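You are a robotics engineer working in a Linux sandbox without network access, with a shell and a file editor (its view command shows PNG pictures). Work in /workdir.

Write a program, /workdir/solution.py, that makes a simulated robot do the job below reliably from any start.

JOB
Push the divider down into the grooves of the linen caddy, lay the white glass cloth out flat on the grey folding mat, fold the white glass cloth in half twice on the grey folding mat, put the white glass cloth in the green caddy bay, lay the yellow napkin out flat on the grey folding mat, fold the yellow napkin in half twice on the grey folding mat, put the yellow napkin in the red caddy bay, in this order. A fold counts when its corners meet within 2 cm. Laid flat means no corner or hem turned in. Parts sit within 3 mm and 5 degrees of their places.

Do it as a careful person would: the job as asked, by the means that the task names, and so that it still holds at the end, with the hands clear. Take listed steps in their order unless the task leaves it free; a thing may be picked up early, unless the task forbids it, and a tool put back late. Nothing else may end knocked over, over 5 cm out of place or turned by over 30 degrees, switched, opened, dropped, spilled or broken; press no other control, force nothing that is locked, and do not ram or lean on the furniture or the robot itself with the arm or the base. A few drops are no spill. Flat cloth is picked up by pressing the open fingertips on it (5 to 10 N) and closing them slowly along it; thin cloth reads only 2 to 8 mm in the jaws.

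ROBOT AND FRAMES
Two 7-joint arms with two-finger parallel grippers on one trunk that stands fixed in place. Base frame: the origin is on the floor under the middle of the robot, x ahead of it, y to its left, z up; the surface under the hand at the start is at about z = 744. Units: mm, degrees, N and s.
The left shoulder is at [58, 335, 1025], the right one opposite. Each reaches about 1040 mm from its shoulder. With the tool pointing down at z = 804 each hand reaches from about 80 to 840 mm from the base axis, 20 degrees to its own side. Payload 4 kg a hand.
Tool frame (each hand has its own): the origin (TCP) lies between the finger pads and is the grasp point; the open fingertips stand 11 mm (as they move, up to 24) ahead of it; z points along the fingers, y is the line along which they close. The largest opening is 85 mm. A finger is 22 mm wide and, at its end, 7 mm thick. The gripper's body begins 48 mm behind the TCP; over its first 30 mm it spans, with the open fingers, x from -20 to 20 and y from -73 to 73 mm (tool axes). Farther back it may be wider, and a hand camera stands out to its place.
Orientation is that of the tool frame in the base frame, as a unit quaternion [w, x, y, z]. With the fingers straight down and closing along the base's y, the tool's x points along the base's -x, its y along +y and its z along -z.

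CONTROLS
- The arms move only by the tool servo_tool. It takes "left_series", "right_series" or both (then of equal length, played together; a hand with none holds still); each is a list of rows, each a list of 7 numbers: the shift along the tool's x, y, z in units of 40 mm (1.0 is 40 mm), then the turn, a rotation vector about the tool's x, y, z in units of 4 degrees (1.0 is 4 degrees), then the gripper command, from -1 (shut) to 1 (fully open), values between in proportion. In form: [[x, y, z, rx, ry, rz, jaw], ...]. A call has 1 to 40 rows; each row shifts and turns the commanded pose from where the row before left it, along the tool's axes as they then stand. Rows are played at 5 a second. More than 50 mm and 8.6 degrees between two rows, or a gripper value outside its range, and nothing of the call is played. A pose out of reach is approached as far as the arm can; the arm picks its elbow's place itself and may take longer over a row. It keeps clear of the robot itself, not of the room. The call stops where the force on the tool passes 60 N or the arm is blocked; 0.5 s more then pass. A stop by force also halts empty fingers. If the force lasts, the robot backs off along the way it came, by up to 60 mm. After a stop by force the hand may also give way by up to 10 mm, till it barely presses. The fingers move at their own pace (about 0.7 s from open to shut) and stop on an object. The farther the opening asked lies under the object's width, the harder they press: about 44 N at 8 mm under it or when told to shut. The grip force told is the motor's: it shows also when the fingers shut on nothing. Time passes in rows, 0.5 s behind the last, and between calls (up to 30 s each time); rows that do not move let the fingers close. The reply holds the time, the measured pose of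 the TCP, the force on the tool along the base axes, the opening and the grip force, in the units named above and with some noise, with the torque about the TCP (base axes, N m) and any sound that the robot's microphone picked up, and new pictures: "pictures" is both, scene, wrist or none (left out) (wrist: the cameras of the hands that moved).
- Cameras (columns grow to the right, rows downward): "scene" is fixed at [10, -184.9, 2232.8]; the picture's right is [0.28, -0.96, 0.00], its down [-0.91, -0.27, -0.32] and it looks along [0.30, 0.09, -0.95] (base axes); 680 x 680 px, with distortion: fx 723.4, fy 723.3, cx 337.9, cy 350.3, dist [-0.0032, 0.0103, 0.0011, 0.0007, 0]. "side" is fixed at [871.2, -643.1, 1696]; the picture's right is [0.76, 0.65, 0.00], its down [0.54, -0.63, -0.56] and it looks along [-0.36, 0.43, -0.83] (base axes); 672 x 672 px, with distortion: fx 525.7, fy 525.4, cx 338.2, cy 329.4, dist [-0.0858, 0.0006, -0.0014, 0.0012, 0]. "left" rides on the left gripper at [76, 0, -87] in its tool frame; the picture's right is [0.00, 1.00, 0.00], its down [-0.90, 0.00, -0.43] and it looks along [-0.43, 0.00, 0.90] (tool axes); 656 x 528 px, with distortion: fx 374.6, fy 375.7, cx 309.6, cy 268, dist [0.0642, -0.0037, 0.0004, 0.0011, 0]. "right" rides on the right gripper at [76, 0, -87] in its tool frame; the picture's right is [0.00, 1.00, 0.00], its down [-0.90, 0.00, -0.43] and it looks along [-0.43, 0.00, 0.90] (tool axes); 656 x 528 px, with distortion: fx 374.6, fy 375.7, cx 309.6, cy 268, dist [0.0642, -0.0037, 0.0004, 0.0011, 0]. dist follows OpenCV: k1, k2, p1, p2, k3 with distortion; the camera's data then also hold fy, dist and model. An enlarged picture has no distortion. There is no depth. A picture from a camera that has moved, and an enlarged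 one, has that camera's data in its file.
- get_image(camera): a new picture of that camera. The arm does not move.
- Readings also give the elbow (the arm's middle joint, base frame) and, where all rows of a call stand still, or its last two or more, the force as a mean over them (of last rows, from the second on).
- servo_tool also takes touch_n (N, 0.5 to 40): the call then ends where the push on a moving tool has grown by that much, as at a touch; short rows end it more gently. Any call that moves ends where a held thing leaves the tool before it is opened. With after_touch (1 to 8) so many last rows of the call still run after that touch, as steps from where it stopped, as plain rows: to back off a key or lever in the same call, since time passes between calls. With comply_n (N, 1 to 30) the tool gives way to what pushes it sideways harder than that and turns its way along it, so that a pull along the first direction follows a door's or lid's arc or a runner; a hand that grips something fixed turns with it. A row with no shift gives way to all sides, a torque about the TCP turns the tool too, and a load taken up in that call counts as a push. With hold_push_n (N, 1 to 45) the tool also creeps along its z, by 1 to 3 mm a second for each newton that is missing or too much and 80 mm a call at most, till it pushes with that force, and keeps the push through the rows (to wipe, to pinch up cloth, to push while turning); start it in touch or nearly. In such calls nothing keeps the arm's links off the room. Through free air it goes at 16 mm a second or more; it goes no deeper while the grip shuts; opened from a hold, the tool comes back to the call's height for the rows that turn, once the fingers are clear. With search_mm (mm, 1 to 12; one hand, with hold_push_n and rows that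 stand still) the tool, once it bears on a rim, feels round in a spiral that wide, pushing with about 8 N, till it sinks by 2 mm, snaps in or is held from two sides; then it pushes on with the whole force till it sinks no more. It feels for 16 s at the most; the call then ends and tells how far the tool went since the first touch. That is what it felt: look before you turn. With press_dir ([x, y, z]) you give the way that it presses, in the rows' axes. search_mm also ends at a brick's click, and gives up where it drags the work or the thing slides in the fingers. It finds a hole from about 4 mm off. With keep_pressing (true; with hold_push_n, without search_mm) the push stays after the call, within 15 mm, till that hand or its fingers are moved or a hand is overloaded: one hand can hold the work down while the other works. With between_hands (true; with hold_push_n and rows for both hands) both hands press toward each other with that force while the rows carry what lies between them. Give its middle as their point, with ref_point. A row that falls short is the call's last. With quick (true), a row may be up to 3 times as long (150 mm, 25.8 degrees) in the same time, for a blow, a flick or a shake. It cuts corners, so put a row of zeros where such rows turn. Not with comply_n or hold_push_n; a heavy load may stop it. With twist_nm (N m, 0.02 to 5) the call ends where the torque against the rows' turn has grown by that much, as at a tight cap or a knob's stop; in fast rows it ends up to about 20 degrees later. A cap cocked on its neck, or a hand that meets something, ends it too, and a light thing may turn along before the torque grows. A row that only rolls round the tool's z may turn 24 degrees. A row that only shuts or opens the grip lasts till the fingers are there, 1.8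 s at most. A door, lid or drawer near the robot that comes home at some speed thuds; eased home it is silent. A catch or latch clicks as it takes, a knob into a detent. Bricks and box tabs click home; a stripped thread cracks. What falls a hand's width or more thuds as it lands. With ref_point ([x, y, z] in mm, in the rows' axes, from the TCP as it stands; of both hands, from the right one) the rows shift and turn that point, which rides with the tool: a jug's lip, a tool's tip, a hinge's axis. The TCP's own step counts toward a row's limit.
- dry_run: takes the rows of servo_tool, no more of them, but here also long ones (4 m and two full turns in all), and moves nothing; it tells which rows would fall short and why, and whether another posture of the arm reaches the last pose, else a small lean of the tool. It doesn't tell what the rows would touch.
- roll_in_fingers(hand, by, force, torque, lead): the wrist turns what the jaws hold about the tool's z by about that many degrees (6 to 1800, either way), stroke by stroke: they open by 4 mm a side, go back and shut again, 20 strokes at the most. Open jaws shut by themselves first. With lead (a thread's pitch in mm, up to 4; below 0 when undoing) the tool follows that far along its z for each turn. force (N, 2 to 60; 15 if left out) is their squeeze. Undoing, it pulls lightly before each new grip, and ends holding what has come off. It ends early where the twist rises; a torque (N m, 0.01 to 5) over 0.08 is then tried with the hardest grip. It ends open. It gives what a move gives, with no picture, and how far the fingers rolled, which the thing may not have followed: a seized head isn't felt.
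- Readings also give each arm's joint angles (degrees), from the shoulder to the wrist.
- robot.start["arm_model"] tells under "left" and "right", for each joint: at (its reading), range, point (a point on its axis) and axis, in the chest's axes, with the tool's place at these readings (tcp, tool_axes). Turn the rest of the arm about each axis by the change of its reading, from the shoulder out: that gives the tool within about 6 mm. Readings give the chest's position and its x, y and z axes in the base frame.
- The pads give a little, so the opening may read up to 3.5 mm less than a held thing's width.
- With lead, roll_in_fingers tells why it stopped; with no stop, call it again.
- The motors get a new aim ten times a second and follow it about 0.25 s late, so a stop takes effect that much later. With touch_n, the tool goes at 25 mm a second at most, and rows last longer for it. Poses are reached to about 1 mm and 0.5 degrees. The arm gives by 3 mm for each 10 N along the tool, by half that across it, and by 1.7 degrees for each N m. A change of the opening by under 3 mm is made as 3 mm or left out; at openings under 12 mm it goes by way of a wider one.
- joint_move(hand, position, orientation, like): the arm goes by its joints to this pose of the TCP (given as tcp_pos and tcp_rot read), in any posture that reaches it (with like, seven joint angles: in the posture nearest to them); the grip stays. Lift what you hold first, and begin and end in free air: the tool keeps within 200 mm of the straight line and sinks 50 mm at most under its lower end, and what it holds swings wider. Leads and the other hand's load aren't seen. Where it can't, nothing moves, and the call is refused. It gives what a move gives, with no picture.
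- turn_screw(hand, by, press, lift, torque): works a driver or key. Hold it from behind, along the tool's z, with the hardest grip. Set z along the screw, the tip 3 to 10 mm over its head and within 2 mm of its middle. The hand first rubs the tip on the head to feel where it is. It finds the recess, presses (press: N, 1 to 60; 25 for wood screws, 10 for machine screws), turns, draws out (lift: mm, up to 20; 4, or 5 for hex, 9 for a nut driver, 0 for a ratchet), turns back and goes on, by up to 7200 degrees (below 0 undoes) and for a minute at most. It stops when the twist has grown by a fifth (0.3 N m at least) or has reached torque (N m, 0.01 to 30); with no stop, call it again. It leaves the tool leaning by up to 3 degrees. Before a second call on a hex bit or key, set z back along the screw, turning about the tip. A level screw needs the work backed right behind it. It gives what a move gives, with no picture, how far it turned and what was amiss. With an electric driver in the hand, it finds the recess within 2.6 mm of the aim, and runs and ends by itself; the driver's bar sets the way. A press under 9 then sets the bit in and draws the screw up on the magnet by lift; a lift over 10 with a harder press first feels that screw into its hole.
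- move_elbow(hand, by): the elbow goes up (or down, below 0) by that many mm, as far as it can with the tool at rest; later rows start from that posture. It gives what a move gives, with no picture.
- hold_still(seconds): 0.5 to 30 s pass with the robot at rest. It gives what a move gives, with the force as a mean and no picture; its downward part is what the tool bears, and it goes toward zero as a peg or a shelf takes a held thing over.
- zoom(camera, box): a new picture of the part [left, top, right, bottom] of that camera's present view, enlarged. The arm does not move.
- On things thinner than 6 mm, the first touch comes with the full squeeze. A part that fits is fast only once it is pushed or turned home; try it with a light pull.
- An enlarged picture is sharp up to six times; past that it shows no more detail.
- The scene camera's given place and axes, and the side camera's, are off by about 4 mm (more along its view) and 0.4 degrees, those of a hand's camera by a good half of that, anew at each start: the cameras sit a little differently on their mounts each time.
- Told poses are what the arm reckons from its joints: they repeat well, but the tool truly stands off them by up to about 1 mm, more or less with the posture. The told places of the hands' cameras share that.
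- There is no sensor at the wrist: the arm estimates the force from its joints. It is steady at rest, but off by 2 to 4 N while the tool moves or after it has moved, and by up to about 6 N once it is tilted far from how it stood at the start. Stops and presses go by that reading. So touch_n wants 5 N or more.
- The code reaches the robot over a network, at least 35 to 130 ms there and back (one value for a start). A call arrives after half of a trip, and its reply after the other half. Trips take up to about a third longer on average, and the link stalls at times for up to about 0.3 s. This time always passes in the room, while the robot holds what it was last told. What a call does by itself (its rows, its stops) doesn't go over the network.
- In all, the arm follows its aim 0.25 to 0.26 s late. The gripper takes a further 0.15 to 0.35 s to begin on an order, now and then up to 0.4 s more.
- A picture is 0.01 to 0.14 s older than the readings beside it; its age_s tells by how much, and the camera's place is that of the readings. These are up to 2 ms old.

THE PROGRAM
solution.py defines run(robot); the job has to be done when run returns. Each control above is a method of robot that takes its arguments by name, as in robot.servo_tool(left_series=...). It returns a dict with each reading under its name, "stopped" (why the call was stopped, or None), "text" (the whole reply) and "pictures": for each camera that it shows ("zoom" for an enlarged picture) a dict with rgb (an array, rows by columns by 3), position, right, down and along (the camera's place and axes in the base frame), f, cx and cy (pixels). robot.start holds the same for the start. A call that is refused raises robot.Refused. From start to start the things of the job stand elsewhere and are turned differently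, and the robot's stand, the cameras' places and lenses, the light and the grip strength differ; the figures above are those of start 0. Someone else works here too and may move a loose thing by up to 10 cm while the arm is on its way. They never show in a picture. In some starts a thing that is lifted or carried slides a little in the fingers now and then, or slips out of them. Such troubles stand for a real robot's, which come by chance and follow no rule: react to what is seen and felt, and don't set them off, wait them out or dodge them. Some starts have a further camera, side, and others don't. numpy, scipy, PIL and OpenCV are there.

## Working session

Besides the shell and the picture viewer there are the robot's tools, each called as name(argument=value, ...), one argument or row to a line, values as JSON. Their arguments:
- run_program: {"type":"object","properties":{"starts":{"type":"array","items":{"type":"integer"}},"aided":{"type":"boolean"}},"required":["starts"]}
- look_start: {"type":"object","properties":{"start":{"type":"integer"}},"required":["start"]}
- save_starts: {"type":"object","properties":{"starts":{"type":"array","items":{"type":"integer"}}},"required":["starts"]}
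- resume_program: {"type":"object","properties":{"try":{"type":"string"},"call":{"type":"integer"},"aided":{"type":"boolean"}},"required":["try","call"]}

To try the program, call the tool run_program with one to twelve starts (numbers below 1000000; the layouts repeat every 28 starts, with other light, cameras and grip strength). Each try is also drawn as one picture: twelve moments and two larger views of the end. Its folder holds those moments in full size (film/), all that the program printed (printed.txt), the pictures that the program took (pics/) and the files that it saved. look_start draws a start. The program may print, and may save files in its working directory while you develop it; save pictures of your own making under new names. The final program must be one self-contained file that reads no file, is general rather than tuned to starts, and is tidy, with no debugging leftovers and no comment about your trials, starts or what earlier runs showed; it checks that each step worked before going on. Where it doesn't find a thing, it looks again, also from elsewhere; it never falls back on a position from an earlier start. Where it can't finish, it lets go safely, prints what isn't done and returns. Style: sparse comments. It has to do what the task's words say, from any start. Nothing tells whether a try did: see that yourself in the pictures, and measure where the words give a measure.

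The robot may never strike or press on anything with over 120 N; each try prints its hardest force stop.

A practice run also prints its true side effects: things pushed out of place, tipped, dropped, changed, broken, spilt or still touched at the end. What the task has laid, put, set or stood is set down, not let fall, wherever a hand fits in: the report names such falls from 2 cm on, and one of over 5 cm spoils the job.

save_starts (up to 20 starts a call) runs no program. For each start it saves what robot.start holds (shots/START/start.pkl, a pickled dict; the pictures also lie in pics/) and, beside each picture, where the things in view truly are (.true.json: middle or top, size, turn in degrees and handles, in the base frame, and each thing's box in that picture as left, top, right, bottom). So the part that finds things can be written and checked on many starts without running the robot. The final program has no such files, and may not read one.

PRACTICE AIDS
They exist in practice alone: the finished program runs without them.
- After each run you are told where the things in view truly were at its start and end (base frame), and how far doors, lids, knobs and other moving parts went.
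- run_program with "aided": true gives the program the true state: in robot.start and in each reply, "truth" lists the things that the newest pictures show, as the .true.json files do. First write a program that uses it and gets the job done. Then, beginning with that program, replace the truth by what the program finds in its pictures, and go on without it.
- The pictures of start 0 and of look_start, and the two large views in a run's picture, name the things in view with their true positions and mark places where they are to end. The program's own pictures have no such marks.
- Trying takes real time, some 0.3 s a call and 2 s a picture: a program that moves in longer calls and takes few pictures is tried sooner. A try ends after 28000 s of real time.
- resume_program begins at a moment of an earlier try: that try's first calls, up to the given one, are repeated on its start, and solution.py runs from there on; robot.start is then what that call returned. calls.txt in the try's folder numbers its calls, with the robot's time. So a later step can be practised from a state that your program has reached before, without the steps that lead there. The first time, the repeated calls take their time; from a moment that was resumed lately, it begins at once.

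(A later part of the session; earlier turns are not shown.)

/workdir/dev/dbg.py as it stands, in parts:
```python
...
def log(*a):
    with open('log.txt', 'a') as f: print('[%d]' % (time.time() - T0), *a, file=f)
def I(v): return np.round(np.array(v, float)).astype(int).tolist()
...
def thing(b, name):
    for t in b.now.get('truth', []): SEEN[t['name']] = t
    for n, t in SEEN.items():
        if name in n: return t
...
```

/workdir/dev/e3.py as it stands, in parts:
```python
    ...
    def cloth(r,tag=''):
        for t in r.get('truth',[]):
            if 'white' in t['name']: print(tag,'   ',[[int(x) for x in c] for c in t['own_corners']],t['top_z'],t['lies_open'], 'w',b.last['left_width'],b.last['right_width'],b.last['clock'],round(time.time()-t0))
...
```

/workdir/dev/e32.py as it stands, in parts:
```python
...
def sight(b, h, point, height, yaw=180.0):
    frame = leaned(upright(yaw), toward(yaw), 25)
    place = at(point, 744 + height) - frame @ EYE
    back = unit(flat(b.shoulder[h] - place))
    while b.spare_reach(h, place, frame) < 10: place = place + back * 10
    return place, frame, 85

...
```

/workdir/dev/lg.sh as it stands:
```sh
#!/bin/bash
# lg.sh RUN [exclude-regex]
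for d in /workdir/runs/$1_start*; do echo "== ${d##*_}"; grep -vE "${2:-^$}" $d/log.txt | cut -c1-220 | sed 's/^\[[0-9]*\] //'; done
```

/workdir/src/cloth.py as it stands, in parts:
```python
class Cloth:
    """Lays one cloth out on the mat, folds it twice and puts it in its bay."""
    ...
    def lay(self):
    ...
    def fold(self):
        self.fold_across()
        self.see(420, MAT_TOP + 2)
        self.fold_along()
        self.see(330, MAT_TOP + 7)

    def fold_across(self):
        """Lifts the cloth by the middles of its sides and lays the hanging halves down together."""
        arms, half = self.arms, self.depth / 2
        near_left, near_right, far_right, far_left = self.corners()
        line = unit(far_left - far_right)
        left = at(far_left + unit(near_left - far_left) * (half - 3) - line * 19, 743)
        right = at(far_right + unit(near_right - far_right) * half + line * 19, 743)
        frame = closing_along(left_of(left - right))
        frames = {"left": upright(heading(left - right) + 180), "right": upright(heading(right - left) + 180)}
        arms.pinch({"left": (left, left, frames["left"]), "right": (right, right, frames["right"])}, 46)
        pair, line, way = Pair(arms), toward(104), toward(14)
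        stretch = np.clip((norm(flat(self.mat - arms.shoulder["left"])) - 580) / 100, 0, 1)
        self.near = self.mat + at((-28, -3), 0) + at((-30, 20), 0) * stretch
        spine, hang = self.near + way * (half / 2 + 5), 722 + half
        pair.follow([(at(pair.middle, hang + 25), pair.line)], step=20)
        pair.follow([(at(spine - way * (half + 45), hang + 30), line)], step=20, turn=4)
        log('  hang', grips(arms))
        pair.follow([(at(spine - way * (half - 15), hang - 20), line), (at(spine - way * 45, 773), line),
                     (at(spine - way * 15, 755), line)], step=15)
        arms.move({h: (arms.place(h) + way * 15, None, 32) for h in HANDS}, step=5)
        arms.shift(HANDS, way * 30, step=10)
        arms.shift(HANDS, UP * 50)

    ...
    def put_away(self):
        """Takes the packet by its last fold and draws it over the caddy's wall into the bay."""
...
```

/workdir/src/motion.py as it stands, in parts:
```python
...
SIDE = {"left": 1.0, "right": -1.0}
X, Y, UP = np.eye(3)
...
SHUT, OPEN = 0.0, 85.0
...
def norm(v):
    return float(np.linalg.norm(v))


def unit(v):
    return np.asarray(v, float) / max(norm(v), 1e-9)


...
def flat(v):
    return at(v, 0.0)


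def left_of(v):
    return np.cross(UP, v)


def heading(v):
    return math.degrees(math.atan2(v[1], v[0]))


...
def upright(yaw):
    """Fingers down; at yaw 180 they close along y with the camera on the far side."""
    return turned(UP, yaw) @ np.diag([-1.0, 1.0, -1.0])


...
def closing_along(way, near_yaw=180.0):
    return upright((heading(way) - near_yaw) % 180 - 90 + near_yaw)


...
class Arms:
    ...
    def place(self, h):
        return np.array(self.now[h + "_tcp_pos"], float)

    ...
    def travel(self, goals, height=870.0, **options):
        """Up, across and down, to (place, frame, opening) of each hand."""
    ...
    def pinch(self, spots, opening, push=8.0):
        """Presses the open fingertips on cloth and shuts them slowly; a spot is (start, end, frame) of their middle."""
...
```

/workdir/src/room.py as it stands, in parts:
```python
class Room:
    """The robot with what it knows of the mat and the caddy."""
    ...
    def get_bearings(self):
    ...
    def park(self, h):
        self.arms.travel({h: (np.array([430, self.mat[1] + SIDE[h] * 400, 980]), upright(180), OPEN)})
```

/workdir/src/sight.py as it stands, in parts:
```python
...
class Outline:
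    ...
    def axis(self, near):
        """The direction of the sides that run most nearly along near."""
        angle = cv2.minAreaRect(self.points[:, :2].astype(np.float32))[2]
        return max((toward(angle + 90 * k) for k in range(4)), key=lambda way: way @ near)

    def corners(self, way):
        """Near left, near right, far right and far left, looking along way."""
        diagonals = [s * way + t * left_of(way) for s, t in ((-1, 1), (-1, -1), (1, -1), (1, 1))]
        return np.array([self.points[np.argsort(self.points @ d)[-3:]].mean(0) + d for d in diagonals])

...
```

```bash
cd /workdir; python3 - <<'E'
s=open('src/cloth.py').read()
s=s.replace("        frame = closing_along(left_of(left - right))\n","").replace(", 743)",", 742)")
s=s.replace('''        frames = {"left": upright(heading(left - right) + 180), "right": upright(heading(right - left) + 180)}
        arms.pinch({"left": (left, left, frames["left"]), "right": (right, right, frames["right"])}, 46)
''','''        yaw = heading(left - right)
        arms.pinch({"left": (left, left, upright(yaw + 180)), "right": (right, right, upright(yaw))}, 46)
''')
open('src/cloth.py','w').write(s)
s=open('src/room.py').read()
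s=s.replace('''        self.arms.travel({h: (np.array([430, self.mat[1] + SIDE[h] * 400, 980]), upright(180), OPEN)})''','''        place = np.array([430, self.mat[1] + SIDE[h] * 400, 980])
        if norm(self.arms.place(h) - place) > 10:
            self.arms.travel({h: (place, upright(180), OPEN)})''')
open('src/room.py','w').write(s)
E
cat >> dev/dbg.py <<'E'
NOTES = []
def note(c, tag, *extra):
    import pickle
    t = thing(c.arms, c.colour)
    if t is None: return
    C = np.array(t['own_corners']); way = getattr(c, 'way', None); d = dict(tag=tag, colour=c.colour, C=C, way=way, mat=c.mat, t=dict(t))
    spread = max(norm(p - q) for p in C for q in C)
    if tag == 'see':
        v, o = extra; d.update(view=dict(picture={k: v.picture[k] for k in v.picture}, mount=c.eyes.mount['right'], grey=v.grey), points=o.points.astype(np.float32), near=c.near)
    elif extra: d['extra'] = extra
    if spread < 90 and way is not None:
        G = (C - C.mean(0)) @ np.array([-way, -left_of(way)]).T
        log(c.colour, tag, 'a', I(G[:, 0]), 'b', I(G[:, 1]), 'SPREAD', round(spread), 'at', I(C.mean(0) - c.mat), t['top_z'], t['lies_open'], 't', round(c.arms.now['clock']))
    elif norm(C[0] - C[3]) < 70:
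        v = unit(flat(C[1] + C[2] - C[0] - C[3])); M = np.array([np.cross(UP, v), v]).T
        log(c.colour, tag, 'gapL', I((C[3] - C[0]) @ M), 'gapR', I((C[2] - C[1]) @ M), 'len', round(norm(C[0] - C[1])), round(norm(C[2] - C[3])), I(C[2:] - c.mat), t['top_z'], t['lies_open'], 't', round(c.arms.now['clock']),
            [I((p - C.mean(0)) @ M) for p in extra] if tag == 'spots' else '')
    else:
        e = ''
        if tag == 'see' and len(o.points) > 99:
            E = o.corners(o.axis(X)); e = [I((min(E, key=lambda q: norm(q - p)) - p)[:2]) for p in C], o.whole
        log(c.colour, tag, I(C - c.mat), t['top_z'], t['lies_open'], 'err', e, 't', round(c.arms.now['clock']))
    NOTES.append(d); pickle.dump(d, open('note%03d.pkl' % len(NOTES), 'wb'))
E
cat > dev/e37.py <<'E'

def run(robot):
    room = Room(robot); room.get_bearings()
    log('mat', I(room.mat), thing(room.arms, 'mat')['top'], 'edge', room.edge - room.mat[0], room.arms.now['clock'])
    for args in (('white', 280, 360, 'green'), ('yellow', 304, 302, 'red')):
        c = Cloth(room, *args)
        try:
            c.lay(); c.fold(); c.put_away()
        except Trouble as t: log('TROUBLE', t); return
E
cat > dev/mk.sh <<'E'
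#!/bin/bash
cd /workdir; cat src/motion.py src/sight.py src/room.py dev/dbg.py src/divider.py src/cloth.py dev/$1.py > solution.py; python3 -m pyflakes solution.py 2>/dev/null | grep -v "imported but\|redefin"; python3 -c "import solution"
E
chmod +x dev/mk.sh; dev/mk.sh e37
```

```text
(no output)
```

run_program(
  starts=[0,3,8,14,16,21],
  aided=true,
)

```text
start 0: the program ran to its end; ended at 204 s after 79 calls; force stops 0; side effects: none; picture: runs/043_start0/film.png
truly, at the start (base frame, mm): linen caddy middle [555.0, -443.0, 761.0], turned 88.0 degrees; divider middle [758.0, 33.0, 781.0], turned -91.0 degrees; white glass cloth middle [471.0, 290.0, 742.0], its own corners [[336.0, 484.0, 741.0], [319.0, 124.0, 738.0], [597.0, 101.0, 745.0], [615.0, 462.0, 741.0]], 100% lying open; grey folding mat top [535.0, -45.0, 744.0], turned -90.0 degrees; green caddy bay top [655.0, -447.0, 747.0], turned 88.0 degrees; yellow napkin middle [695.0, 288.0, 741.0], its own corners [[524.0, 430.0, 741.0], [553.0, 129.0, 745.0], [856.0, 152.0, 741.0], [826.0, 453.0, 742.0]], 100% lying open; red caddy bay top [455.0, -439.0, 747.0], turned 88.0 degrees; slotted rest middle [758.0, 33.0, 752.0], turned -91.0 degrees
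truly, at the end (base frame, mm): linen caddy middle [555.0, -443.0, 761.0], turned 88.0 degrees; divider middle [758.0, 33.0, 781.0], turned -91.0 degrees; white glass cloth middle [528.0, -65.0, 746.0], its own corners [[395.0, 125.0, 745.0], [398.0, -193.0, 745.0], [628.0, -254.0, 745.0], [670.0, 103.0, 745.0]], 95% lying open; grey folding mat top [535.0, -45.0, 744.0], turned -90.0 degrees; green caddy bay top [655.0, -447.0, 747.0], turned 88.0 degrees; yellow napkin middle [695.0, 288.0, 741.0], its own corners [[524.0, 430.0, 741.0], [553.0, 129.0, 745.0], [856.0, 152.0, 741.0], [826.0, 453.0, 742.0]], 100% lying open; red caddy bay top [455.0, -439.0, 747.0], turned 88.0 degrees

start 3: the program ran to its end; ended at 397 s after 146 calls; force stops 0; side effects: none; picture: runs/043_start3/film.png
truly, at the start (base frame, mm): linen caddy middle [620.0, -468.0, 761.0], turned 78.0 degrees; divider middle [817.0, -36.0, 781.0], turned -87.0 degrees; white glass cloth middle [540.0, 294.0, 741.0], its own corners [[382.0, 471.0, 741.0], [408.0, 111.0, 747.0], [688.0, 123.0, 746.0], [662.0, 483.0, 741.0]], 100% lying open; grey folding mat top [585.0, -95.0, 744.0], turned -90.0 degrees; green caddy bay top [718.0, -489.0, 747.0], turned 78.0 degrees; yellow napkin middle [787.0, 273.0, 741.0], its own corners [[588.0, 372.0, 741.0], [686.0, 86.0, 746.0], [975.0, 178.0, 741.0], [877.0, 464.0, 742.0]], 100% lying open; red caddy bay top [522.0, -448.0, 747.0], turned 78.0 degrees
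truly, at the end (base frame, mm): linen caddy middle [620.0, -469.0, 761.0], turned 78.0 degrees; divider middle [817.0, -36.0, 781.0], turned -87.0 degrees; white glass cloth middle [723.0, -478.0, 753.0], its own corners [[693.0, -376.0, 752.0], [678.0, -408.0, 748.0], [694.0, -373.0, 748.0], [676.0, -370.0, 754.0]], 28% lying open; grey folding mat top [585.0, -95.0, 744.0], turned -90.0 degrees; green caddy bay top [718.0, -489.0, 747.0], turned 78.0 degrees; yellow napkin middle [575.0, -110.0, 745.0], its own corners [[430.0, 43.0, 745.0], [424.0, -251.0, 750.0], [715.0, -265.0, 745.0], [719.0, 37.0, 746.0]], 99% lying open; red caddy bay top [522.0, -448.0, 747.0], turned 78.0 degrees

start 8: the program ran to its end; ended at 208 s after 78 calls; force stops 0; side effects: none; picture: runs/043_start8/film.png
truly, at the start (base frame, mm): linen caddy middle [484.0, -579.0, 761.0], turned -92.0 degrees; divider middle [662.0, -155.0, 781.0], turned -79.0 degrees; white glass cloth middle [376.0, 200.0, 741.0], its own corners [[197.0, 332.0, 706.0], [292.0, -10.0, 745.0], [561.0, 69.0, 742.0], [448.0, 412.0, 741.0]], 100% lying open; grey folding mat top [435.0, -195.0, 744.0], turned -90.0 degrees; green caddy bay top [384.0, -576.0, 747.0], turned -92.0 degrees; yellow napkin middle [655.0, 148.0, 741.0], its own corners [[500.0, 307.0, 741.0], [496.0, 5.0, 746.0], [800.0, -5.0, 741.0], [804.0, 297.0, 742.0]], 100% lying open; red caddy bay top [583.0, -582.0, 747.0], turned -92.0 degrees; leaflet middle [814.0, -479.0, 873.0], turned -90.0 degrees; slotted rest middle [662.0, -155.0, 752.0], turned -79.0 degrees
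truly, at the end (base frame, mm): linen caddy middle [484.0, -579.0, 761.0], turned -92.0 degrees; divider middle [662.0, -155.0, 781.0], turned -79.0 degrees; white glass cloth middle [366.0, -224.0, 749.0], its own corners [[294.0, -38.0, 745.0], [394.0, -348.0, 745.0], [392.0, -365.0, 749.0], [524.0, -111.0, 745.0]], 63% lying open; grey folding mat top [435.0, -195.0, 744.0], turned -90.0 degrees; green caddy bay top [384.0, -576.0, 747.0], turned -92.0 degrees; yellow napkin middle [655.0, 148.0, 741.0], its own corners [[500.0, 307.0, 741.0], [497.0, 5.0, 746.0], [800.0, -5.0, 741.0], [804.0, 297.0, 742.0]], 100% lying open; red caddy bay top [583.0, -582.0, 747.0], turned -92.0 degrees

start 14: the program ran to its end; ended at 445 s after 171 calls; force stops 0; side effects: none; picture: runs/043_start14/film.png
truly, at the start (base frame, mm): linen caddy middle [601.0, -518.0, 761.0], turned -89.0 degrees; divider middle [796.0, -82.0, 781.0], turned -90.0 degrees; white glass cloth middle [525.0, 227.0, 741.0], its own corners [[379.0, 413.0, 741.0], [382.0, 52.0, 741.0], [662.0, 46.0, 746.0], [659.0, 407.0, 742.0]], 100% lying open; grey folding mat top [585.0, -145.0, 744.0], turned -90.0 degrees; green caddy bay top [501.0, -521.0, 747.0], turned -89.0 degrees; yellow napkin middle [767.0, 269.0, 740.0], its own corners [[592.0, 405.0, 741.0], [630.0, 105.0, 741.0], [932.0, 138.0, 741.0], [893.0, 438.0, 742.0]], 100% lying open; red caddy bay top [701.0, -516.0, 747.0], turned -89.0 degrees; slotted rest middle [796.0, -82.0, 752.0], turned -90.0 degrees
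truly, at the end (base frame, mm): linen caddy middle [601.0, -518.0, 761.0], turned -89.0 degrees; divider middle [796.0, -82.0, 781.0], turned -90.0 degrees; white glass cloth middle [504.0, -519.0, 752.0], its own corners [[430.0, -427.0, 748.0], [418.0, -450.0, 748.0], [451.0, -428.0, 748.0], [466.0, -429.0, 751.0]], 28% lying open; grey folding mat top [585.0, -145.0, 744.0], turned -90.0 degrees; green caddy bay top [501.0, -521.0, 747.0], turned -89.0 degrees; yellow napkin middle [564.0, -179.0, 748.0], its own corners [[426.0, -29.0, 745.0], [436.0, -315.0, 745.0], [652.0, -319.0, 745.0], [718.0, -47.0, 746.0]], 81% lying open; red caddy bay top [701.0, -516.0, 747.0], turned -89.0 degrees

start 16: the program ran to its end; ended at 386 s after 138 calls; force stops 0; side effects: none; picture: runs/043_start16/film.png
truly, at the start (base frame, mm): linen caddy middle [524.0, -381.0, 761.0], turned -95.0 degrees; divider middle [694.0, -80.0, 781.0], turned -91.0 degrees; white glass cloth middle [455.0, 419.0, 741.0], its own corners [[321.0, 614.0, 741.0], [301.0, 254.0, 741.0], [580.0, 229.0, 743.0], [600.0, 590.0, 741.0]], 100% lying open; grey folding mat top [485.0, 5.0, 744.0], turned -90.0 degrees; green caddy bay top [425.0, -372.0, 747.0], turned -95.0 degrees; yellow napkin middle [679.0, 360.0, 741.0], its own corners [[569.0, 553.0, 741.0], [491.0, 261.0, 741.0], [782.0, 176.0, 741.0], [861.0, 468.0, 742.0]], 100% lying open; red caddy bay top [624.0, -391.0, 747.0], turned -95.0 degrees; slotted rest middle [694.0, -80.0, 752.0], turned -91.0 degrees; leaflet middle [864.0, -266.0, 873.0], turned -90.0 degrees
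truly, at the end (base frame, mm): linen caddy middle [524.0, -381.0, 761.0], turned -95.0 degrees; divider middle [694.0, -80.0, 781.0], turned -91.0 degrees; white glass cloth middle [426.0, -377.0, 752.0], its own corners [[340.0, -291.0, 748.0], [389.0, -285.0, 748.0], [388.0, -288.0, 750.0], [368.0, -282.0, 749.0]], 29% lying open; grey folding mat top [485.0, 5.0, 744.0], turned -90.0 degrees; green caddy bay top [425.0, -372.0, 747.0], turned -95.0 degrees; yellow napkin middle [477.0, -7.0, 746.0], its own corners [[335.0, 148.0, 745.0], [330.0, -140.0, 748.0], [612.0, -164.0, 745.0], [577.0, 120.0, 746.0]], 95% lying open; red caddy bay top [624.0, -391.0, 747.0], turned -95.0 degrees

start 21: the program ran to its end; ended at 388 s after 146 calls; force stops 0; side effects: none; picture: runs/043_start21/film.png
truly, at the start (base frame, mm): linen caddy middle [595.0, -411.0, 761.0], turned -89.0 degrees; divider middle [765.0, 37.0, 781.0], turned -94.0 degrees; white glass cloth middle [468.0, 374.0, 740.0], its own corners [[304.0, 528.0, 712.0], [362.0, 175.0, 741.0], [638.0, 223.0, 742.0], [564.0, 577.0, 741.0]], 100% lying open; grey folding mat top [535.0, -45.0, 744.0], turned -90.0 degrees; green caddy bay top [495.0, -413.0, 747.0], turned -89.0 degrees; yellow napkin middle [734.0, 304.0, 741.0], its own corners [[641.0, 505.0, 741.0], [538.0, 221.0, 741.0], [821.0, 112.0, 741.0], [924.0, 396.0, 742.0]], 100% lying open; red caddy bay top [695.0, -410.0, 747.0], turned -89.0 degrees; slotted rest middle [765.0, 37.0, 752.0], turned -94.0 degrees
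truly, at the end (base frame, mm): linen caddy middle [595.0, -411.0, 761.0], turned -89.0 degrees; divider middle [765.0, 37.0, 781.0], turned -94.0 degrees; white glass cloth middle [498.0, -388.0, 765.0], its own corners [[432.0, -264.0, 743.0], [436.0, -453.0, 748.0], [502.0, -333.0, 748.0], [461.0, -270.0, 741.0]], 33% lying open; grey folding mat top [535.0, -45.0, 744.0], turned -90.0 degrees; green caddy bay top [495.0, -413.0, 747.0], turned -89.0 degrees; yellow napkin middle [699.0, -187.0, 766.0], its own corners [[716.0, -165.0, 751.0], [637.0, -233.0, 745.0], [647.0, -184.0, 745.0], [705.0, -109.0, 754.0]], 23% lying open; red caddy bay top [695.0, -410.0, 747.0], turned -89.0 degrees
```

```bash
cd /workdir; ls runs | tail -3; dev/lg.sh 043 '  err'
```

```text
043_start21
043_start3
043_start8
== start0
mat [537, -46, 744] [535.0, -45.0, 744.0] edge -206.0 31.3
white see [[-201, 530, -3], [-218, 170, -6], [60, 147, 1], [78, 508, -3]] 746.0 1.0 err ([[-2, -3], [56, -8], [1, -3], [-3, -2]], np.False_) t 38
white see [[-201, 530, -3], [-218, 170, -6], [60, 147, 1], [78, 508, -3]] 746.0 1.0 err ([[1, -3], [13, -2], [2, -2], [-2, -1]], np.True_) t 40
drag by [26, 72, 0]
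white see [[-200, 530, -3], [-233, 283, -11], [18, 163, 3], [79, 509, -3]] 771.0 0.87 err ([[0, -3], [27, -16], [4, -3], [-2, -1]], np.True_) t 52
drag by [26, 0, 0]
white see [[-200, 530, -3], [-226, 297, -6], [17, 161, 3], [79, 509, -3]] 771.0 0.85 err ([[1, -2], [19, -16], [3, -3], [-1, -2]], np.True_) t 62
drag by [26, 0, 0]
white see [[-200, 527, -3], [-215, 310, -3], [15, 160, 3], [79, 509, -3]] 774.0 0.82 err ([[0, -2], [10, -12], [3, -2], [-1, -1]], np.True_) t 73
  pinch [(4.5, 7.5, 741), (1.5, 43.6, 741)]
  hang [(2.1, 44.1), (1.5, 43.4)]
white see [[-141, 188, 1], [-142, -165, 1], [115, -187, 1], [118, 173, 3]] 760.0 0.95 err ([[1, 1], [1, -3], [4, -2], [4, 0]], np.True_) t 110
flat? [356, 261, 362, 263] 0.931 [[-140, 189, 1], [-141, -168, 1], [119, -189, 1], [123, 172, 1]]
  pinch [(3.3, 5.9, 745), (3.9, 5.8, 745)]
  hang [(2.7, 5.6), (3.9, 6.2)]
white see [[-147, 167, 1], [-134, -161, 1], [122, -194, 1], [128, 164, 3]] 759.0 0.99 err ([[1, 0], [-2, -4], [3, -2], [3, 0]], np.True_) t 142
flat? [332, 263, 360, 278] 0.957 [[-146, 167, 1], [-136, -165, 1], [125, -197, 1], [132, 163, 1]]
  pinch [(2.4, 44.0, 745), (3.9, 7.5, 745)]
  hang [(2.4, 43.8), (3.6, 7.5)]
white see [[-145, 169, 1], [-136, -152, 1], [118, -203, 2], [132, 157, 3]] 761.0 0.99 err ([[2, 0], [-3, -16], [3, -2], [4, -1]], np.True_) t 175
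flat? [338, 263, 362, 279] 0.964 [[-143, 169, 1], [-139, -168, 1], [121, -206, 1], [136, 156, 1]]
  pinch [(2.4, 44.0, 745), (3.6, 43.7, 748)]
  hang [(2.4, 43.8), (2.7, 43.6)]
white see [[-142, 171, 1], [-139, -147, 1], [91, -208, 1], [133, 149, 1]] 771.0 0.95 err ([[0, 0], [-14, -5], [5, 0], [3, -1]], np.True_) t 204
flat? [323, 255, 359, 278] 0.929 [[-141, 171, 1], [-153, -152, 1], [96, -209, 1], [136, 148, 1]]
TROUBLE the white cloth won't lie flat
== start14
mat [586, -145, 744] [585.0, -145.0, 744.0] edge -206.0 30.4
white see [[-207, 558, -3], [-204, 197, -3], [76, 191, 2], [73, 552, -2]] 746.0 1.0 err ([[1, -4], [-2, 19], [-2, -4], [-5, -8]], np.False_) t 37
white see [[-207, 558, -3], [-204, 197, -3], [76, 191, 2], [73, 552, -2]] 746.0 1.0 err ([[1, -4], [-2, -1], [-2, -5], [-5, -4]], np.True_) t 39
drag by [26, 40, 0]
white see [[-206, 553, -3], [-207, 255, -3], [65, 194, 6], [73, 553, -2]] 765.0 0.92 err ([[0, -3], [2, -4], [0, -6], [-4, -5]], np.True_) t 50
drag by [26, 0, 0]
white see [[-206, 553, -3], [-204, 265, -3], [65, 193, 6], [73, 553, -2]] 765.0 0.9 err ([[1, -4], [-1, -3], [-2, -6], [-4, -5]], np.True_) t 61
drag by [26, 0, 0]
white see [[-206, 553, -3], [-198, 276, -3], [65, 193, 7], [73, 553, -2]] 771.0 0.88 err ([[0, -4], [-2, -4], [-1, -6], [-4, -5]], np.True_) t 71
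  pinch [(3.6, 10.3, 742), (2.3, 6.2, 742)]
  hang [(3.1, 8.8), (2.3, 5.6)]
white see [[-145, 160, 1], [-128, -162, 1], [148, -169, 2], [124, 188, 1]] 761.0 0.98 err ([[2, 4], [-2, 0], [2, -2], [3, 1]], np.True_) t 107
flat? [326, 280, 361, 272] 0.961 [[-143, 163, 1], [-129, -163, 1], [150, -171, 1], [127, 189, 1]]
  pinch [(6.7, 23.7, 746), (2.7, 8.0, 746)]
  hang [(2.7, 32.7), (3.1, 10.5)]
white see [[-145, 144, 1], [-142, -192, 2], [134, -193, 2], [128, 166, 1]] 756.0 1.0 err ([[2, 4], [-2, 0], [1, -3], [3, -1]], np.True_) t 140
flat? [341, 279, 362, 275] 0.979 [[-143, 148, 1], [-144, -192, 1], [135, -197, 1], [132, 165, 1]]
  pinch [(2.3, 32.6, 746), (2.7, 10.0, 746)]
  hang [(2.3, 33.3), (3.1, 11.4)]
white see [[-135, 170, 1], [-142, -186, 2], [136, -191, 1], [129, 168, 1]] 759.0 0.99 err ([[2, 2], [-2, 0], [1, -2], [4, -1]], np.True_) t 172
flat? [359, 282, 360, 266] 0.981 [[-132, 172, 1], [-144, -186, 1], [137, -194, 1], [133, 166, 1]]
  pinch [(4.0, 4.0, 746), (3.1, 3.3, 746)]
  hang [(1.7, 32.4), (2.3, 33.0)]
white see gapL [46, 33] gapR [7, 8] len 359 335 [[-64, -166, 1], [-92, 167, 20]] 766.0 0.51 t 206 
white see gapL [47, 33] gapR [7, 11] len 356 335 [[-64, -166, 1], [-91, 167, 20]] 766.0 0.51 t 216 
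white spots gapL [47, 33] gapR [7, 11] len 356 335 [[-64, -166, 1], [-91, 167, 20]] 766.0 0.51 t 216 [[108, -9], [-22, 0]]
  pinch [(2.3, 32.9, 746), (3.1, 5.6, 746)]
  hang [(2.3, 32.2), (2.7, 4.8)]
white see a [21, -22, 3, -2] b [-1, 30, -8, -21] SPREAD 55 at [-107, 122, 2] 768.0 0.29 t 257
white see a [21, -22, 3, -2] b [-1, 30, -8, -21] SPREAD 55 at [-107, 122, 2] 768.0 0.29 t 263
  pinch [(6.1, 12.9, 749)]
white gripped a [11, -19, 7, 1] b [3, 29, -9, -23] SPREAD 56 at [-107, 118, 2] 772.0 0.29 t 280
white gate a [12, -12, 5, -4] b [3, 31, -11, -23] SPREAD 54 at [-136, -80, 2] 818.0 0.25 t 285
  down [(85.3, 0.1), (2.7, 32.5)]
white see a [7, -16, 5, 4] b [11, 24, -10, -25] SPREAD 52 at [-144, -289, 5] 777.0 0.28 t 293
yellow see [[6, 550, -3], [44, 250, -3], [346, 283, -3], [307, 583, -2]] 742.0 1.0 err ([[-3, -3], [-3, -1], [-98, -16], [-59, -18]], np.False_) t 296
yellow see [[6, 550, -3], [44, 250, -3], [346, 283, -3], [307, 583, -2]] 742.0 1.0 err ([[-2, -4], [-3, 0], [-5, -2], [-3, -3]], np.True_) t 298
drag by [-38, -16, 0]
yellow see [[-30, 534, -3], [12, 234, -3], [313, 272, -3], [272, 569, -2]] 742.0 1.0 err ([[-1, -4], [-3, -1], [-5, -3], [-4, -3]], np.True_) t 309
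  pinch [(2.7, 4.0, 741), (5.2, 3.7, 741)]
  hang [(2.1, 32.9), (2.1, 33.3)]
yellow see [[-153, 141, 1], [-153, -157, 1], [143, -163, 1], [143, 139, 2]] 751.0 0.99 err ([[4, -1], [1, 2], [-1, 0], [2, -2]], np.True_) t 346
flat? [295, 294, 300, 294] 0.936 [[-149, 140, 1], [-152, -155, 1], [142, -164, 1], [145, 136, 1]]
  pinch [(2.3, 5.8, 745), (2.7, 3.6, 745)]
  hang [(2.3, 6.5), (2.1, 33.1)]
yellow see [[-157, 119, 1], [-156, -157, 1], [100, -156, 1], [136, 137, 2]] 774.0 0.94 err ([[4, -1], [1, 1], [3, 3], [0, -1]], np.True_) t 379
flat? [274, 258, 291, 290] 0.861 [[-153, 118, 1], [-154, -156, 1], [104, -153, 1], [136, 136, 1]]
  pinch [(2.1, 32.5, 745), (2.7, 3.6, 745)]
  hang [(2.1, 32.9), (2.1, 32.8)]
yellow see [[-160, 148, 3], [-141, -141, 2], [134, -142, 1], [121, 159, 2]] 763.0 0.96 err ([[2, -1], [0, 3], [0, 1], [1, -2]], np.True_) t 413
flat? [285, 276, 299, 280] 0.894 [[-158, 147, 1], [-141, -138, 1], [135, -141, 1], [122, 157, 1]]
  pinch [(4.0, 3.2, 745), (2.3, 5.2, 745)]
  hang [(2.1, 32.8), (3.1, 7.9)]
yellow see [[-160, 116, 1], [-150, -170, 1], [66, -174, 1], [132, 98, 2]] 777.0 0.81 err ([[4, -2], [-5, 5], [3, 3], [1, -2]], np.True_) t 445
flat? [279, 224, 275, 290] 0.756 [[-156, 114, 1], [-155, -165, 1], [69, -171, 1], [133, 96, 1]]
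TROUBLE the yellow cloth won't lie flat
== start16
mat [486, 5, 744] [485.0, 5.0, 744.0] edge -204.0 31.9
white see [[-165, 609, -3], [-185, 249, -3], [94, 224, -1], [114, 585, -3]] 743.0 1.0 err ([[6, -1], [3, 4], [0, 3], [0, -1]], np.True_) t 42
  pinch [(3.4, 5.2, 742), (2.7, 4.3, 742)]
  hang [(3.0, 4.7), (3.0, 4.8)]
white see [[-145, 172, 1], [-136, -182, 1], [128, -197, 1], [96, 156, 1]] 767.0 0.98 err ([[0, 1], [-4, 1], [2, -1], [5, -3]], np.True_) t 79
flat? [354, 271, 353, 246] 0.95 [[-144, 174, 1], [-140, -180, 1], [130, -198, 1], [101, 153, 1]]
  pinch [(2.7, 8.3, 746), (4.9, 3.3, 746)]
  hang [(2.7, 8.2), (2.3, 31.0)]
white see [[-147, 165, 1], [-150, -192, 5], [124, -205, 2], [131, 155, 1]] 750.0 1.0 err ([[0, 1], [-2, -3], [2, -2], [2, -1]], np.True_) t 111
flat? [361, 278, 362, 280] 1.001 [[-147, 166, 1], [-152, -195, 1], [126, -207, 1], [133, 154, 1]]
  pinch [(3.4, 8.2, 746), (2.7, 4.6, 746)]
  hang [(2.7, 5.3), (2.7, 4.2)]
white see gapL [5, 10] gapR [3, 12] len 357 359 [[-40, -194, 1], [-122, 155, 1]] 760.0 0.54 t 147 
white see gapL [4, 9] gapR [3, 13] len 354 358 [[-40, -193, 1], [-122, 155, 1]] 761.0 0.53 t 158 
white spots gapL [4, 9] gapR [3, 13] len 354 358 [[-40, -193, 1], [-122, 155, 1]] 761.0 0.53 t 158 [[120, 4], [-12, 4]]
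  pinch [(7.6, 27.4, 746), (2.7, 5.5, 746)]
  hang [(2.3, 11.0), (2.7, 6.6)]
white see a [15, -14, -7, 6] b [17, -9, -16, 8] SPREAD 39 at [-118, 129, 1] 786.0 0.21 t 197
  pinch [(7.2, 27.0, 748)]
white gripped a [18, -16, -8, 6] b [18, -9, -16, 8] SPREAD 43 at [-119, 131, 1] 781.0 0.2 t 212
white gate a [4, -5, -6, 7] b [32, -18, -18, 3] SPREAD 51 at [-107, -98, 2] 823.0 0.24 t 218
  down [(85.1, 0.1), (3.4, 30.5)]
white see a [-7, 3, 0, 4] b [31, -18, -17, 4] SPREAD 49 at [-115, -291, 5] 771.0 0.29 t 226
yellow see [[83, 548, -3], [5, 255, -3], [296, 171, -3], [375, 463, -2]] 746.0 1.0 err ([[1, -2], [4, 3], [-45, 17], [-122, 29]], np.False_) t 230
yellow see [[83, 548, -3], [5, 255, -3], [296, 171, -3], [375, 463, -2]] 746.0 1.0 err ([[3, -2], [6, 3], [1, 5], [-16, 3]], np.False_) t 232
yellow see [[83, 548, -3], [5, 255, -3], [296, 171, -3], [375, 463, -2]] 746.0 1.0 err ([[3, -2], [6, 4], [1, 5], [1, 1]], np.True_) t 233
drag by [-94, -16, 0]
yellow see [[-17, 530, -3], [-81, 234, -3], [214, 167, -3], [277, 459, -2]] 747.0 1.0 err ([[4, 0], [6, 4], [0, 4], [0, 1]], np.True_) t 246
  pinch [(4.2, 4.9, 741), (2.3, 4.5, 741)]
  hang [(1.9, 30.7), (2.3, 4.0)]
yellow see [[-162, 139, 1], [-145, -155, 1], [138, -164, 1], [137, 139, 2]] 752.0 1.0 err ([[3, -2], [-3, 5], [0, 1], [2, -2]], np.True_) t 283
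flat? [287, 286, 301, 298] 0.945 [[-159, 138, 1], [-148, -150, 1], [138, -163, 1], [139, 138, 1]]
  pinch [(2.7, 3.8, 745), (1.9, 11.0, 745)]
  hang [(1.9, 30.9), (1.9, 11.0)]
yellow see [[-159, 139, 1], [-140, -135, 1], [115, -175, 1], [102, 111, 2]] 771.0 0.93 err ([[4, -2], [-24, 3], [1, 2], [20, -20]], np.True_) t 316
flat? [270, 283, 264, 281] 0.856 [[-155, 138, 1], [-164, -132, 1], [116, -173, 1], [122, 91, 1]]
  pinch [(1.9, 30.4, 745), (2.7, 6.9, 746)]
  hang [(1.9, 31.3), (2.3, 30.7)]
yellow see [[-170, 75, 1], [-134, -193, 5], [139, -188, 1], [125, 112, 5]] 755.0 0.98 err ([[4, 0], [-12, 3], [2, 1], [1, 0]], np.True_) t 351
flat? [265, 287, 299, 294] 0.907 [[-166, 75, 1], [-146, -190, 1], [141, -186, 1], [126, 112, 1]]
  pinch [(2.7, 3.6, 745), (3.0, 9.5, 746)]
  hang [(1.9, 30.6), (2.3, 8.3)]
yellow see [[-151, 143, 1], [-156, -145, 4], [126, -169, 1], [91, 115, 2]] 763.0 0.95 err ([[4, -1], [-1, 2], [1, 1], [7, -4]], np.True_) t 386
flat? [286, 285, 281, 247] 0.885 [[-147, 143, 1], [-157, -143, 1], [127, -168, 1], [98, 111, 1]]
TROUBLE the yellow cloth won't lie flat
== start21
mat [535, -46, 744] [535.0, -45.0, 744.0] edge -208.0 31.4
white see [[-231, 574, -32], [-173, 221, -3], [103, 269, -2], [29, 623, -3]] 744.0 1.0 err ([[24, -17], [-3, 5], [-4, 4], [-3, 0]], np.False_) t 39
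white see [[-231, 574, -32], [-173, 221, -3], [103, 269, -2], [29, 623, -3]] 744.0 1.0 err ([[23, 7], [-3, 5], [-6, 5], [-3, 0]], np.True_) t 41
drag by [26, 8, 0]
white see [[-232, 564, -28], [-170, 239, -3], [103, 269, -2], [30, 623, -3]] 759.0 0.98 err ([[25, 10], [-2, 4], [-5, 5], [-2, 1]], np.True_) t 52
drag by [26, 0, 0]
white see [[-235, 550, -21], [-168, 255, -3], [103, 269, -2], [30, 623, -3]] 759.0 0.94 err ([[27, 14], [-2, 3], [-4, 5], [-3, 1]], np.True_) t 62
drag by [26, 0, 0]
white see [[-236, 540, -12], [-169, 272, -3], [103, 269, -2], [30, 623, -3]] 766.0 0.9 err ([[28, 15], [0, 2], [-4, 5], [-3, 0]], np.True_) t 72
  pinch [(9.2, 23.1, 742), (3.6, 4.3, 741)]
  hang [(8.8, 21.4), (2.8, 2.8)]
white see [[-173, 158, 10], [-138, -185, 1], [140, -170, 2], [101, 189, 1]] 756.0 1.0 err ([[-1, 4], [0, -3], [1, -3], [2, 0]], np.True_) t 108
flat? [351, 280, 364, 278] 0.988 [[-174, 162, 1], [-138, -188, 1], [141, -173, 1], [103, 189, 1]]
  !! 117.0 stopped in row 4 (left hand): the held thing left the tool; the commanded pose is now the measured one []
  pinch [(2.4, 19.0, 746), (2.8, 6.6, 745)]
  hang [(2.4, 18.8), (2.8, 6.4)]
white see gapL [5, 5] gapR [3, 12] len 354 361 [[-45, -188, 1], [-128, 163, 1]] 761.0 0.53 t 142 
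white see gapL [5, 3] gapR [4, 14] len 349 360 [[-45, -187, 1], [-128, 163, 1]] 762.0 0.53 t 152 
white spots gapL [5, 3] gapR [4, 14] len 349 360 [[-45, -187, 1], [-128, 163, 1]] 762.0 0.53 t 152 [[117, 4], [-15, 5]]
  pinch [(4.0, 5.2, 746), (3.6, 4.5, 745)]
  hang [(2.0, 24.0), (2.8, 3.1)]
white see a [30, -14, -10, -5] b [11, -5, -10, 5] SPREAD 47 at [-157, 185, 2] 796.0 0.17 t 195
white see a [30, -14, -10, -5] b [11, -5, -10, 5] SPREAD 47 at [-157, 185, 2] 796.0 0.17 t 196
  pinch [(2.4, 23.8, 746)]
white gripped a [30, -15, -10, -5] b [11, -5, -10, 4] SPREAD 48 at [-156, 185, 1] 792.0 0.17 t 214
white gate gapL [-5, 39] gapR [22, -95] len 147 19 [[-89, -137, 1], [-104, -126, 1]] 828.0 0.18 t 220 
  down [(85.2, 0.1), (2.4, 23.9)]
white see gapL [27, 11] gapR [86, -107] len 189 75 [[-33, -287, 4], [-74, -224, -3]] 789.0 0.33 t 230 
yellow see [[106, 551, -3], [3, 267, -3], [286, 158, -3], [389, 442, -2]] 746.0 1.0 err ([[-1, 3], [1, 4], [-33, 20], [-131, 47]], np.False_) t 234
yellow see [[106, 551, -3], [3, 267, -3], [286, 158, -3], [389, 442, -2]] 746.0 1.0 err ([[-2, 3], [0, 4], [-4, 5], [-22, 8]], np.False_) t 235
yellow see [[106, 551, -3], [3, 267, -3], [286, 158, -3], [389, 442, -2]] 746.0 1.0 err ([[-3, 2], [0, 6], [-4, 7], [-4, 3]], np.True_) t 237
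drag by [-70, -24, 0]
yellow see [[23, 527, -3], [-52, 236, -3], [241, 157, -3], [314, 447, -2]] 746.0 1.0 err ([[-2, 3], [0, 5], [-6, 7], [-3, 3]], np.True_) t 249
  pinch [(2.8, 6.9, 741), (2.4, 8.2, 741)]
  hang [(2.4, 5.1), (2.4, 8.7)]
yellow see [[-149, 142, 1], [-156, -158, 1], [143, -170, 1], [127, 129, 2]] 763.0 0.98 err ([[2, -3], [2, 0], [-1, -1], [2, -5]], np.True_) t 285
flat? [297, 297, 296, 276] 0.91 [[-147, 139, 1], [-155, -157, 1], [142, -171, 1], [129, 124, 1]]
  pinch [(2.4, 5.0, 745), (4.0, 2.5, 745)]
  hang [(2.4, 4.0), (2.0, 24.1)]
yellow see [[-154, 142, 1], [-158, -155, 1], [139, -165, 1], [123, 134, 2]] 762.0 0.97 err ([[2, -3], [1, 0], [-1, -2], [3, -5]], np.True_) t 320
flat? [294, 296, 296, 278] 0.909 [[-152, 139, 1], [-158, -155, 1], [138, -167, 1], [126, 129, 1]]
  pinch [(2.4, 3.0, 745), (4.0, 3.6, 745)]
  hang [(2.8, 3.3), (2.0, 23.6)]
yellow see [[-145, 116, 1], [-157, -157, 1], [142, -167, 1], [128, 134, 2]] 761.0 0.96 err ([[0, -5], [1, 0], [-1, -1], [1, -4]], np.True_) t 355
flat? [268, 297, 298, 275] 0.893 [[-145, 112, 1], [-156, -156, 1], [141, -168, 1], [129, 130, 1]]
  pinch [(11.6, 18.7, 745), (2.4, 4.1, 745)]
  hang [(11.6, 19.2), (2.0, 23.7)]
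  !! 375.7 stopped in row 4 (left hand): the held thing left the tool; the commanded pose is now the measured one []
yellow see gapL [-47, -33] gapR [-27, -42] len 104 95 [[112, -138, 1], [170, -63, 10]] 828.0 0.23 t 385 
yellow see gapL [-47, -33] gapR [-27, -42] len 104 95 [[112, -138, 1], [170, -63, 10]] 828.0 0.23 t 388 
flat? [111, 167, 114, 107] 0.179 [[110, -93, 1], [76, -198, 1], [242, -181, 1], [215, -70, 1]]
TROUBLE the yellow cloth won't lie flat
== start3
mat [585, -97, 744] [585.0, -95.0, 744.0] edge -204.0 31.6
white see [[-203, 568, -3], [-177, 208, 3], [103, 220, 2], [77, 580, -3]] 748.0 1.0 err ([[-1, -12], [-6, 6], [-3, 0], [-4, -3]], np.False_) t 39
white see [[-203, 568, -3], [-177, 208, 3], [103, 220, 2], [77, 580, -3]] 748.0 1.0 err ([[0, -1], [-2, -5], [-2, 1], [-4, -2]], np.True_) t 41
drag by [26, 32, 0]
white see [[-201, 562, -3], [-179, 251, -3], [98, 220, 2], [78, 580, -3]] 765.0 0.94 err ([[-2, -1], [-2, 0], [-2, 0], [-3, -1]], np.True_) t 52
drag by [26, 0, 0]
white see [[-201, 557, -3], [-176, 267, -3], [98, 220, 2], [78, 580, -3]] 768.0 0.9 err ([[-1, 0], [0, -1], [-1, 1], [-3, -1]], np.True_) t 63
drag by [18, 0, 0]
white see [[-201, 558, -3], [-173, 274, -3], [98, 220, 2], [78, 580, -3]] 767.0 0.89 err ([[-1, -1], [-2, -2], [-2, 1], [-3, -2]], np.True_) t 74
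  pinch [(2.6, 6.0, 742), (2.6, 7.7, 742)]
  hang [(2.6, 5.4), (2.6, 7.6)]
white see [[-147, 166, 1], [-134, -183, 2], [142, -186, 1], [130, 174, 1]] 751.0 1.0 err ([[0, -1], [-1, -4], [2, -3], [2, -1]], np.True_) t 110
flat? [353, 279, 362, 279] 0.99 [[-147, 165, 1], [-135, -188, 1], [144, -189, 1], [132, 173, 1]]
  pinch [(3.6, 5.2, 745), (2.6, 7.1, 746)]
  hang [(2.3, 35.7), (2.6, 6.7)]
white see gapL [6, 8] gapR [3, 12] len 355 359 [[-67, -171, 1], [-147, 179, 2]] 761.0 0.53 t 145 
white see gapL [6, 5] gapR [3, 15] len 350 359 [[-67, -171, 1], [-147, 179, 1]] 762.0 0.53 t 156 
white spots gapL [6, 5] gapR [3, 15] len 350 359 [[-67, -171, 1], [-147, 179, 1]] 762.0 0.53 t 156 [[117, 4], [-18, 5]]
  pinch [(2.3, 36.1, 747), (2.3, 13.3, 745)]
  hang [(2.3, 36.2), (2.0, 13.6)]
white see a [18, -33, 6, 8] b [-11, -7, 2, 16] SPREAD 52 at [-115, 111, 3] 779.0 0.27 t 195
white see a [18, -33, 6, 8] b [-11, -7, 2, 16] SPREAD 52 at [-115, 111, 3] 779.0 0.27 t 201
  pinch [(2.3, 9.9, 746)]
white gripped a [17, -32, 7, 8] b [-10, -7, 2, 16] SPREAD 49 at [-115, 110, 3] 776.0 0.27 t 219
white gate a [10, -26, 9, 7] b [-3, -16, 2, 17] SPREAD 47 at [60, -136, 3] 822.0 0.23 t 225
  down [(85.1, 0.1), (2.3, 9.5)]
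white see a [7, -27, 10, 10] b [-6, 2, -7, 11] SPREAD 39 at [100, -285, 6] 783.0 0.28 t 233
yellow see [[3, 469, -3], [101, 183, 2], [390, 275, -3], [292, 561, -2]] 746.0 1.0 err ([[0, 0], [0, 1], [-140, -50], [-42, -20]], np.False_) t 238
yellow see [[3, 469, -3], [101, 183, 2], [390, 275, -3], [292, 561, -2]] 746.0 1.0 err ([[-1, -1], [-1, 0], [-19, -4], [-1, -1]], np.False_) t 240
yellow see [[3, 469, -3], [101, 183, 2], [390, 275, -3], [292, 561, -2]] 746.0 1.0 err ([[0, -1], [-1, 0], [-5, 0], [-1, -1]], np.True_) t 241
drag by [-142, 56, 0]
yellow see [[-95, 544, -3], [-80, 253, -3], [223, 256, -3], [209, 556, -2]] 752.0 1.0 err ([[-1, -1], [0, 1], [-2, 1], [-3, 0]], np.True_) t 255
  pinch [(2.3, 4.9, 741), (2.0, 36.0, 741)]
  hang [(2.3, 5.0), (2.0, 35.6)]
yellow see [[-150, 142, 1], [-152, -159, 1], [143, -166, 1], [137, 136, 2]] 758.0 0.99 err ([[3, -3], [1, 0], [-1, 0], [2, -4]], np.True_) t 294
flat? [298, 294, 299, 286] 0.922 [[-147, 139, 1], [-152, -159, 1], [142, -167, 1], [139, 132, 1]]
  pinch [(2.3, 5.2, 745), (2.0, 35.9, 746)]
  hang [(2.3, 5.6), (2.0, 35.5)]
yellow see [[-149, 138, 1], [-157, -157, 2], [137, -165, 1], [139, 137, 2]] 753.0 1.0 err ([[2, -3], [0, 1], [-2, -1], [0, -3]], np.True_) t 327
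flat? [292, 293, 300, 287] 0.931 [[-147, 135, 1], [-158, -156, 1], [135, -167, 1], [139, 133, 1]]
  pinch [(3.3, 4.5, 745), (2.3, 5.3, 746)]
  hang [(2.0, 35.8), (2.3, 4.5)]
yellow see [[-160, 140, 1], [-151, -157, 3], [141, -151, 1], [127, 150, 2]] 757.0 1.0 err ([[3, -3], [1, 0], [0, -1], [1, -3]], np.True_) t 362
flat? [294, 291, 299, 285] 0.922 [[-158, 136, 1], [-150, -158, 1], [141, -152, 1], [127, 147, 1]]
  pinch [(2.3, 8.6, 745), (2.0, 35.9, 746)]
  hang [(2.3, 8.5), (2.0, 35.8)]
yellow see [[-155, 140, 1], [-161, -154, 6], [130, -168, 1], [134, 134, 2]] 756.0 0.99 err ([[3, -2], [-1, -1], [-1, -1], [1, -4]], np.True_) t 397
flat? [293, 291, 300, 287] 0.922 [[-152, 138, 1], [-162, -155, 1], [129, -170, 1], [135, 130, 1]]
TROUBLE the yellow cloth won't lie flat
== start8
mat [436, -194, 744] [435.0, -195.0, 744.0] edge -204.0 30.1
white see [[-239, 526, -38], [-144, 184, 1], [125, 263, -2], [12, 606, -3]] 747.0 1.0 err ([[34, 11], [-1, 2], [-3, 3], [0, -3]], np.True_) t 37
drag by [58, 48, 0]
white see [[-230, 506, -35], [-141, 277, -3], [121, 263, -2], [13, 608, -3]] 777.0 0.83 err ([[26, 25], [1, 2], [-2, 4], [0, -4]], np.True_) t 49
drag by [58, 0, 0]
white see [[-215, 467, -4], [-138, 314, -3], [122, 262, -2], [13, 606, -3]] 777.0 0.75 err ([[11, 15], [105, -64], [-3, 4], [0, -2]], np.True_) t 60
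drag by [50, 0, 0]
white see [[-181, 438, -3], [-103, 335, -3], [133, 258, -2], [14, 597, -3]] 787.0 0.67 err ([[3, 5], [83, -87], [-3, 4], [2, -2]], np.True_) t 71
  pinch [(2.4, 20.3, 742), (3.2, 6.5, 742)]
  hang [(2.4, 20.4), (3.2, 6.3)]
white see [[-144, 163, 2], [-67, -149, 1], [-13, -235, -3], [120, 96, 1]] 778.0 0.73 err ([[5, 6], [-83, -18], [3, 3], [1, 2]], np.True_) t 107
flat? [337, 154, 355, 269] 0.711 [[-138, 170, 1], [-149, -167, 1], [-9, -231, 1], [121, 99, 1]]
  pinch [(5.1, 3.5, 746), (5.9, 8.7, 746)]
  hang [(2.4, 20.7), (2.7, 20.7)]
  !! 135.9 stopped in row 1 (right hand): the held thing left the tool; the commanded pose is now the measured one []
white see [[-142, 160, 3], [-56, -156, 1], [-11, -201, 1], [114, 90, 1]] 771.0 0.71 err ([[2, 6], [55, -67], [10, -22], [2, 1]], np.True_) t 141
flat? [342, 150, 335, 267] 0.693 [[-140, 166, 1], [-143, -176, 1], [0, -222, 1], [117, 91, 1]]
  pinch [(4.1, 5.5, 746), (8.4, 20.1, 747)]
  hang [(3.5, 5.3), (2.7, 8.9)]
white see [[-143, 180, 1], [-23, -147, 1], [-34, -211, 1], [95, 87, 1]] 782.0 0.66 err ([[0, 2], [-2, -78], [9, -14], [0, 2]], np.True_) t 175
flat? [360, 112, 336, 256] 0.645 [[-143, 183, 1], [-127, -177, 1], [-25, -224, 1], [96, 89, 1]]
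  pinch [(3.2, 20.7, 747), (8.4, 9.3, 746)]
  hang [(3.2, 20.7), (5.1, 3.4)]
white see [[-142, 156, 1], [-42, -154, 1], [-44, -171, 5], [88, 83, 1]] 769.0 0.63 err ([[16, 11], [13, -55], [15, -38], [1, 2]], np.True_) t 208
flat? [356, 122, 317, 230] 0.634 [[-125, 168, 1], [-149, -187, 1], [-29, -209, 1], [90, 85, 1]]
TROUBLE the white cloth won't lie flat
```

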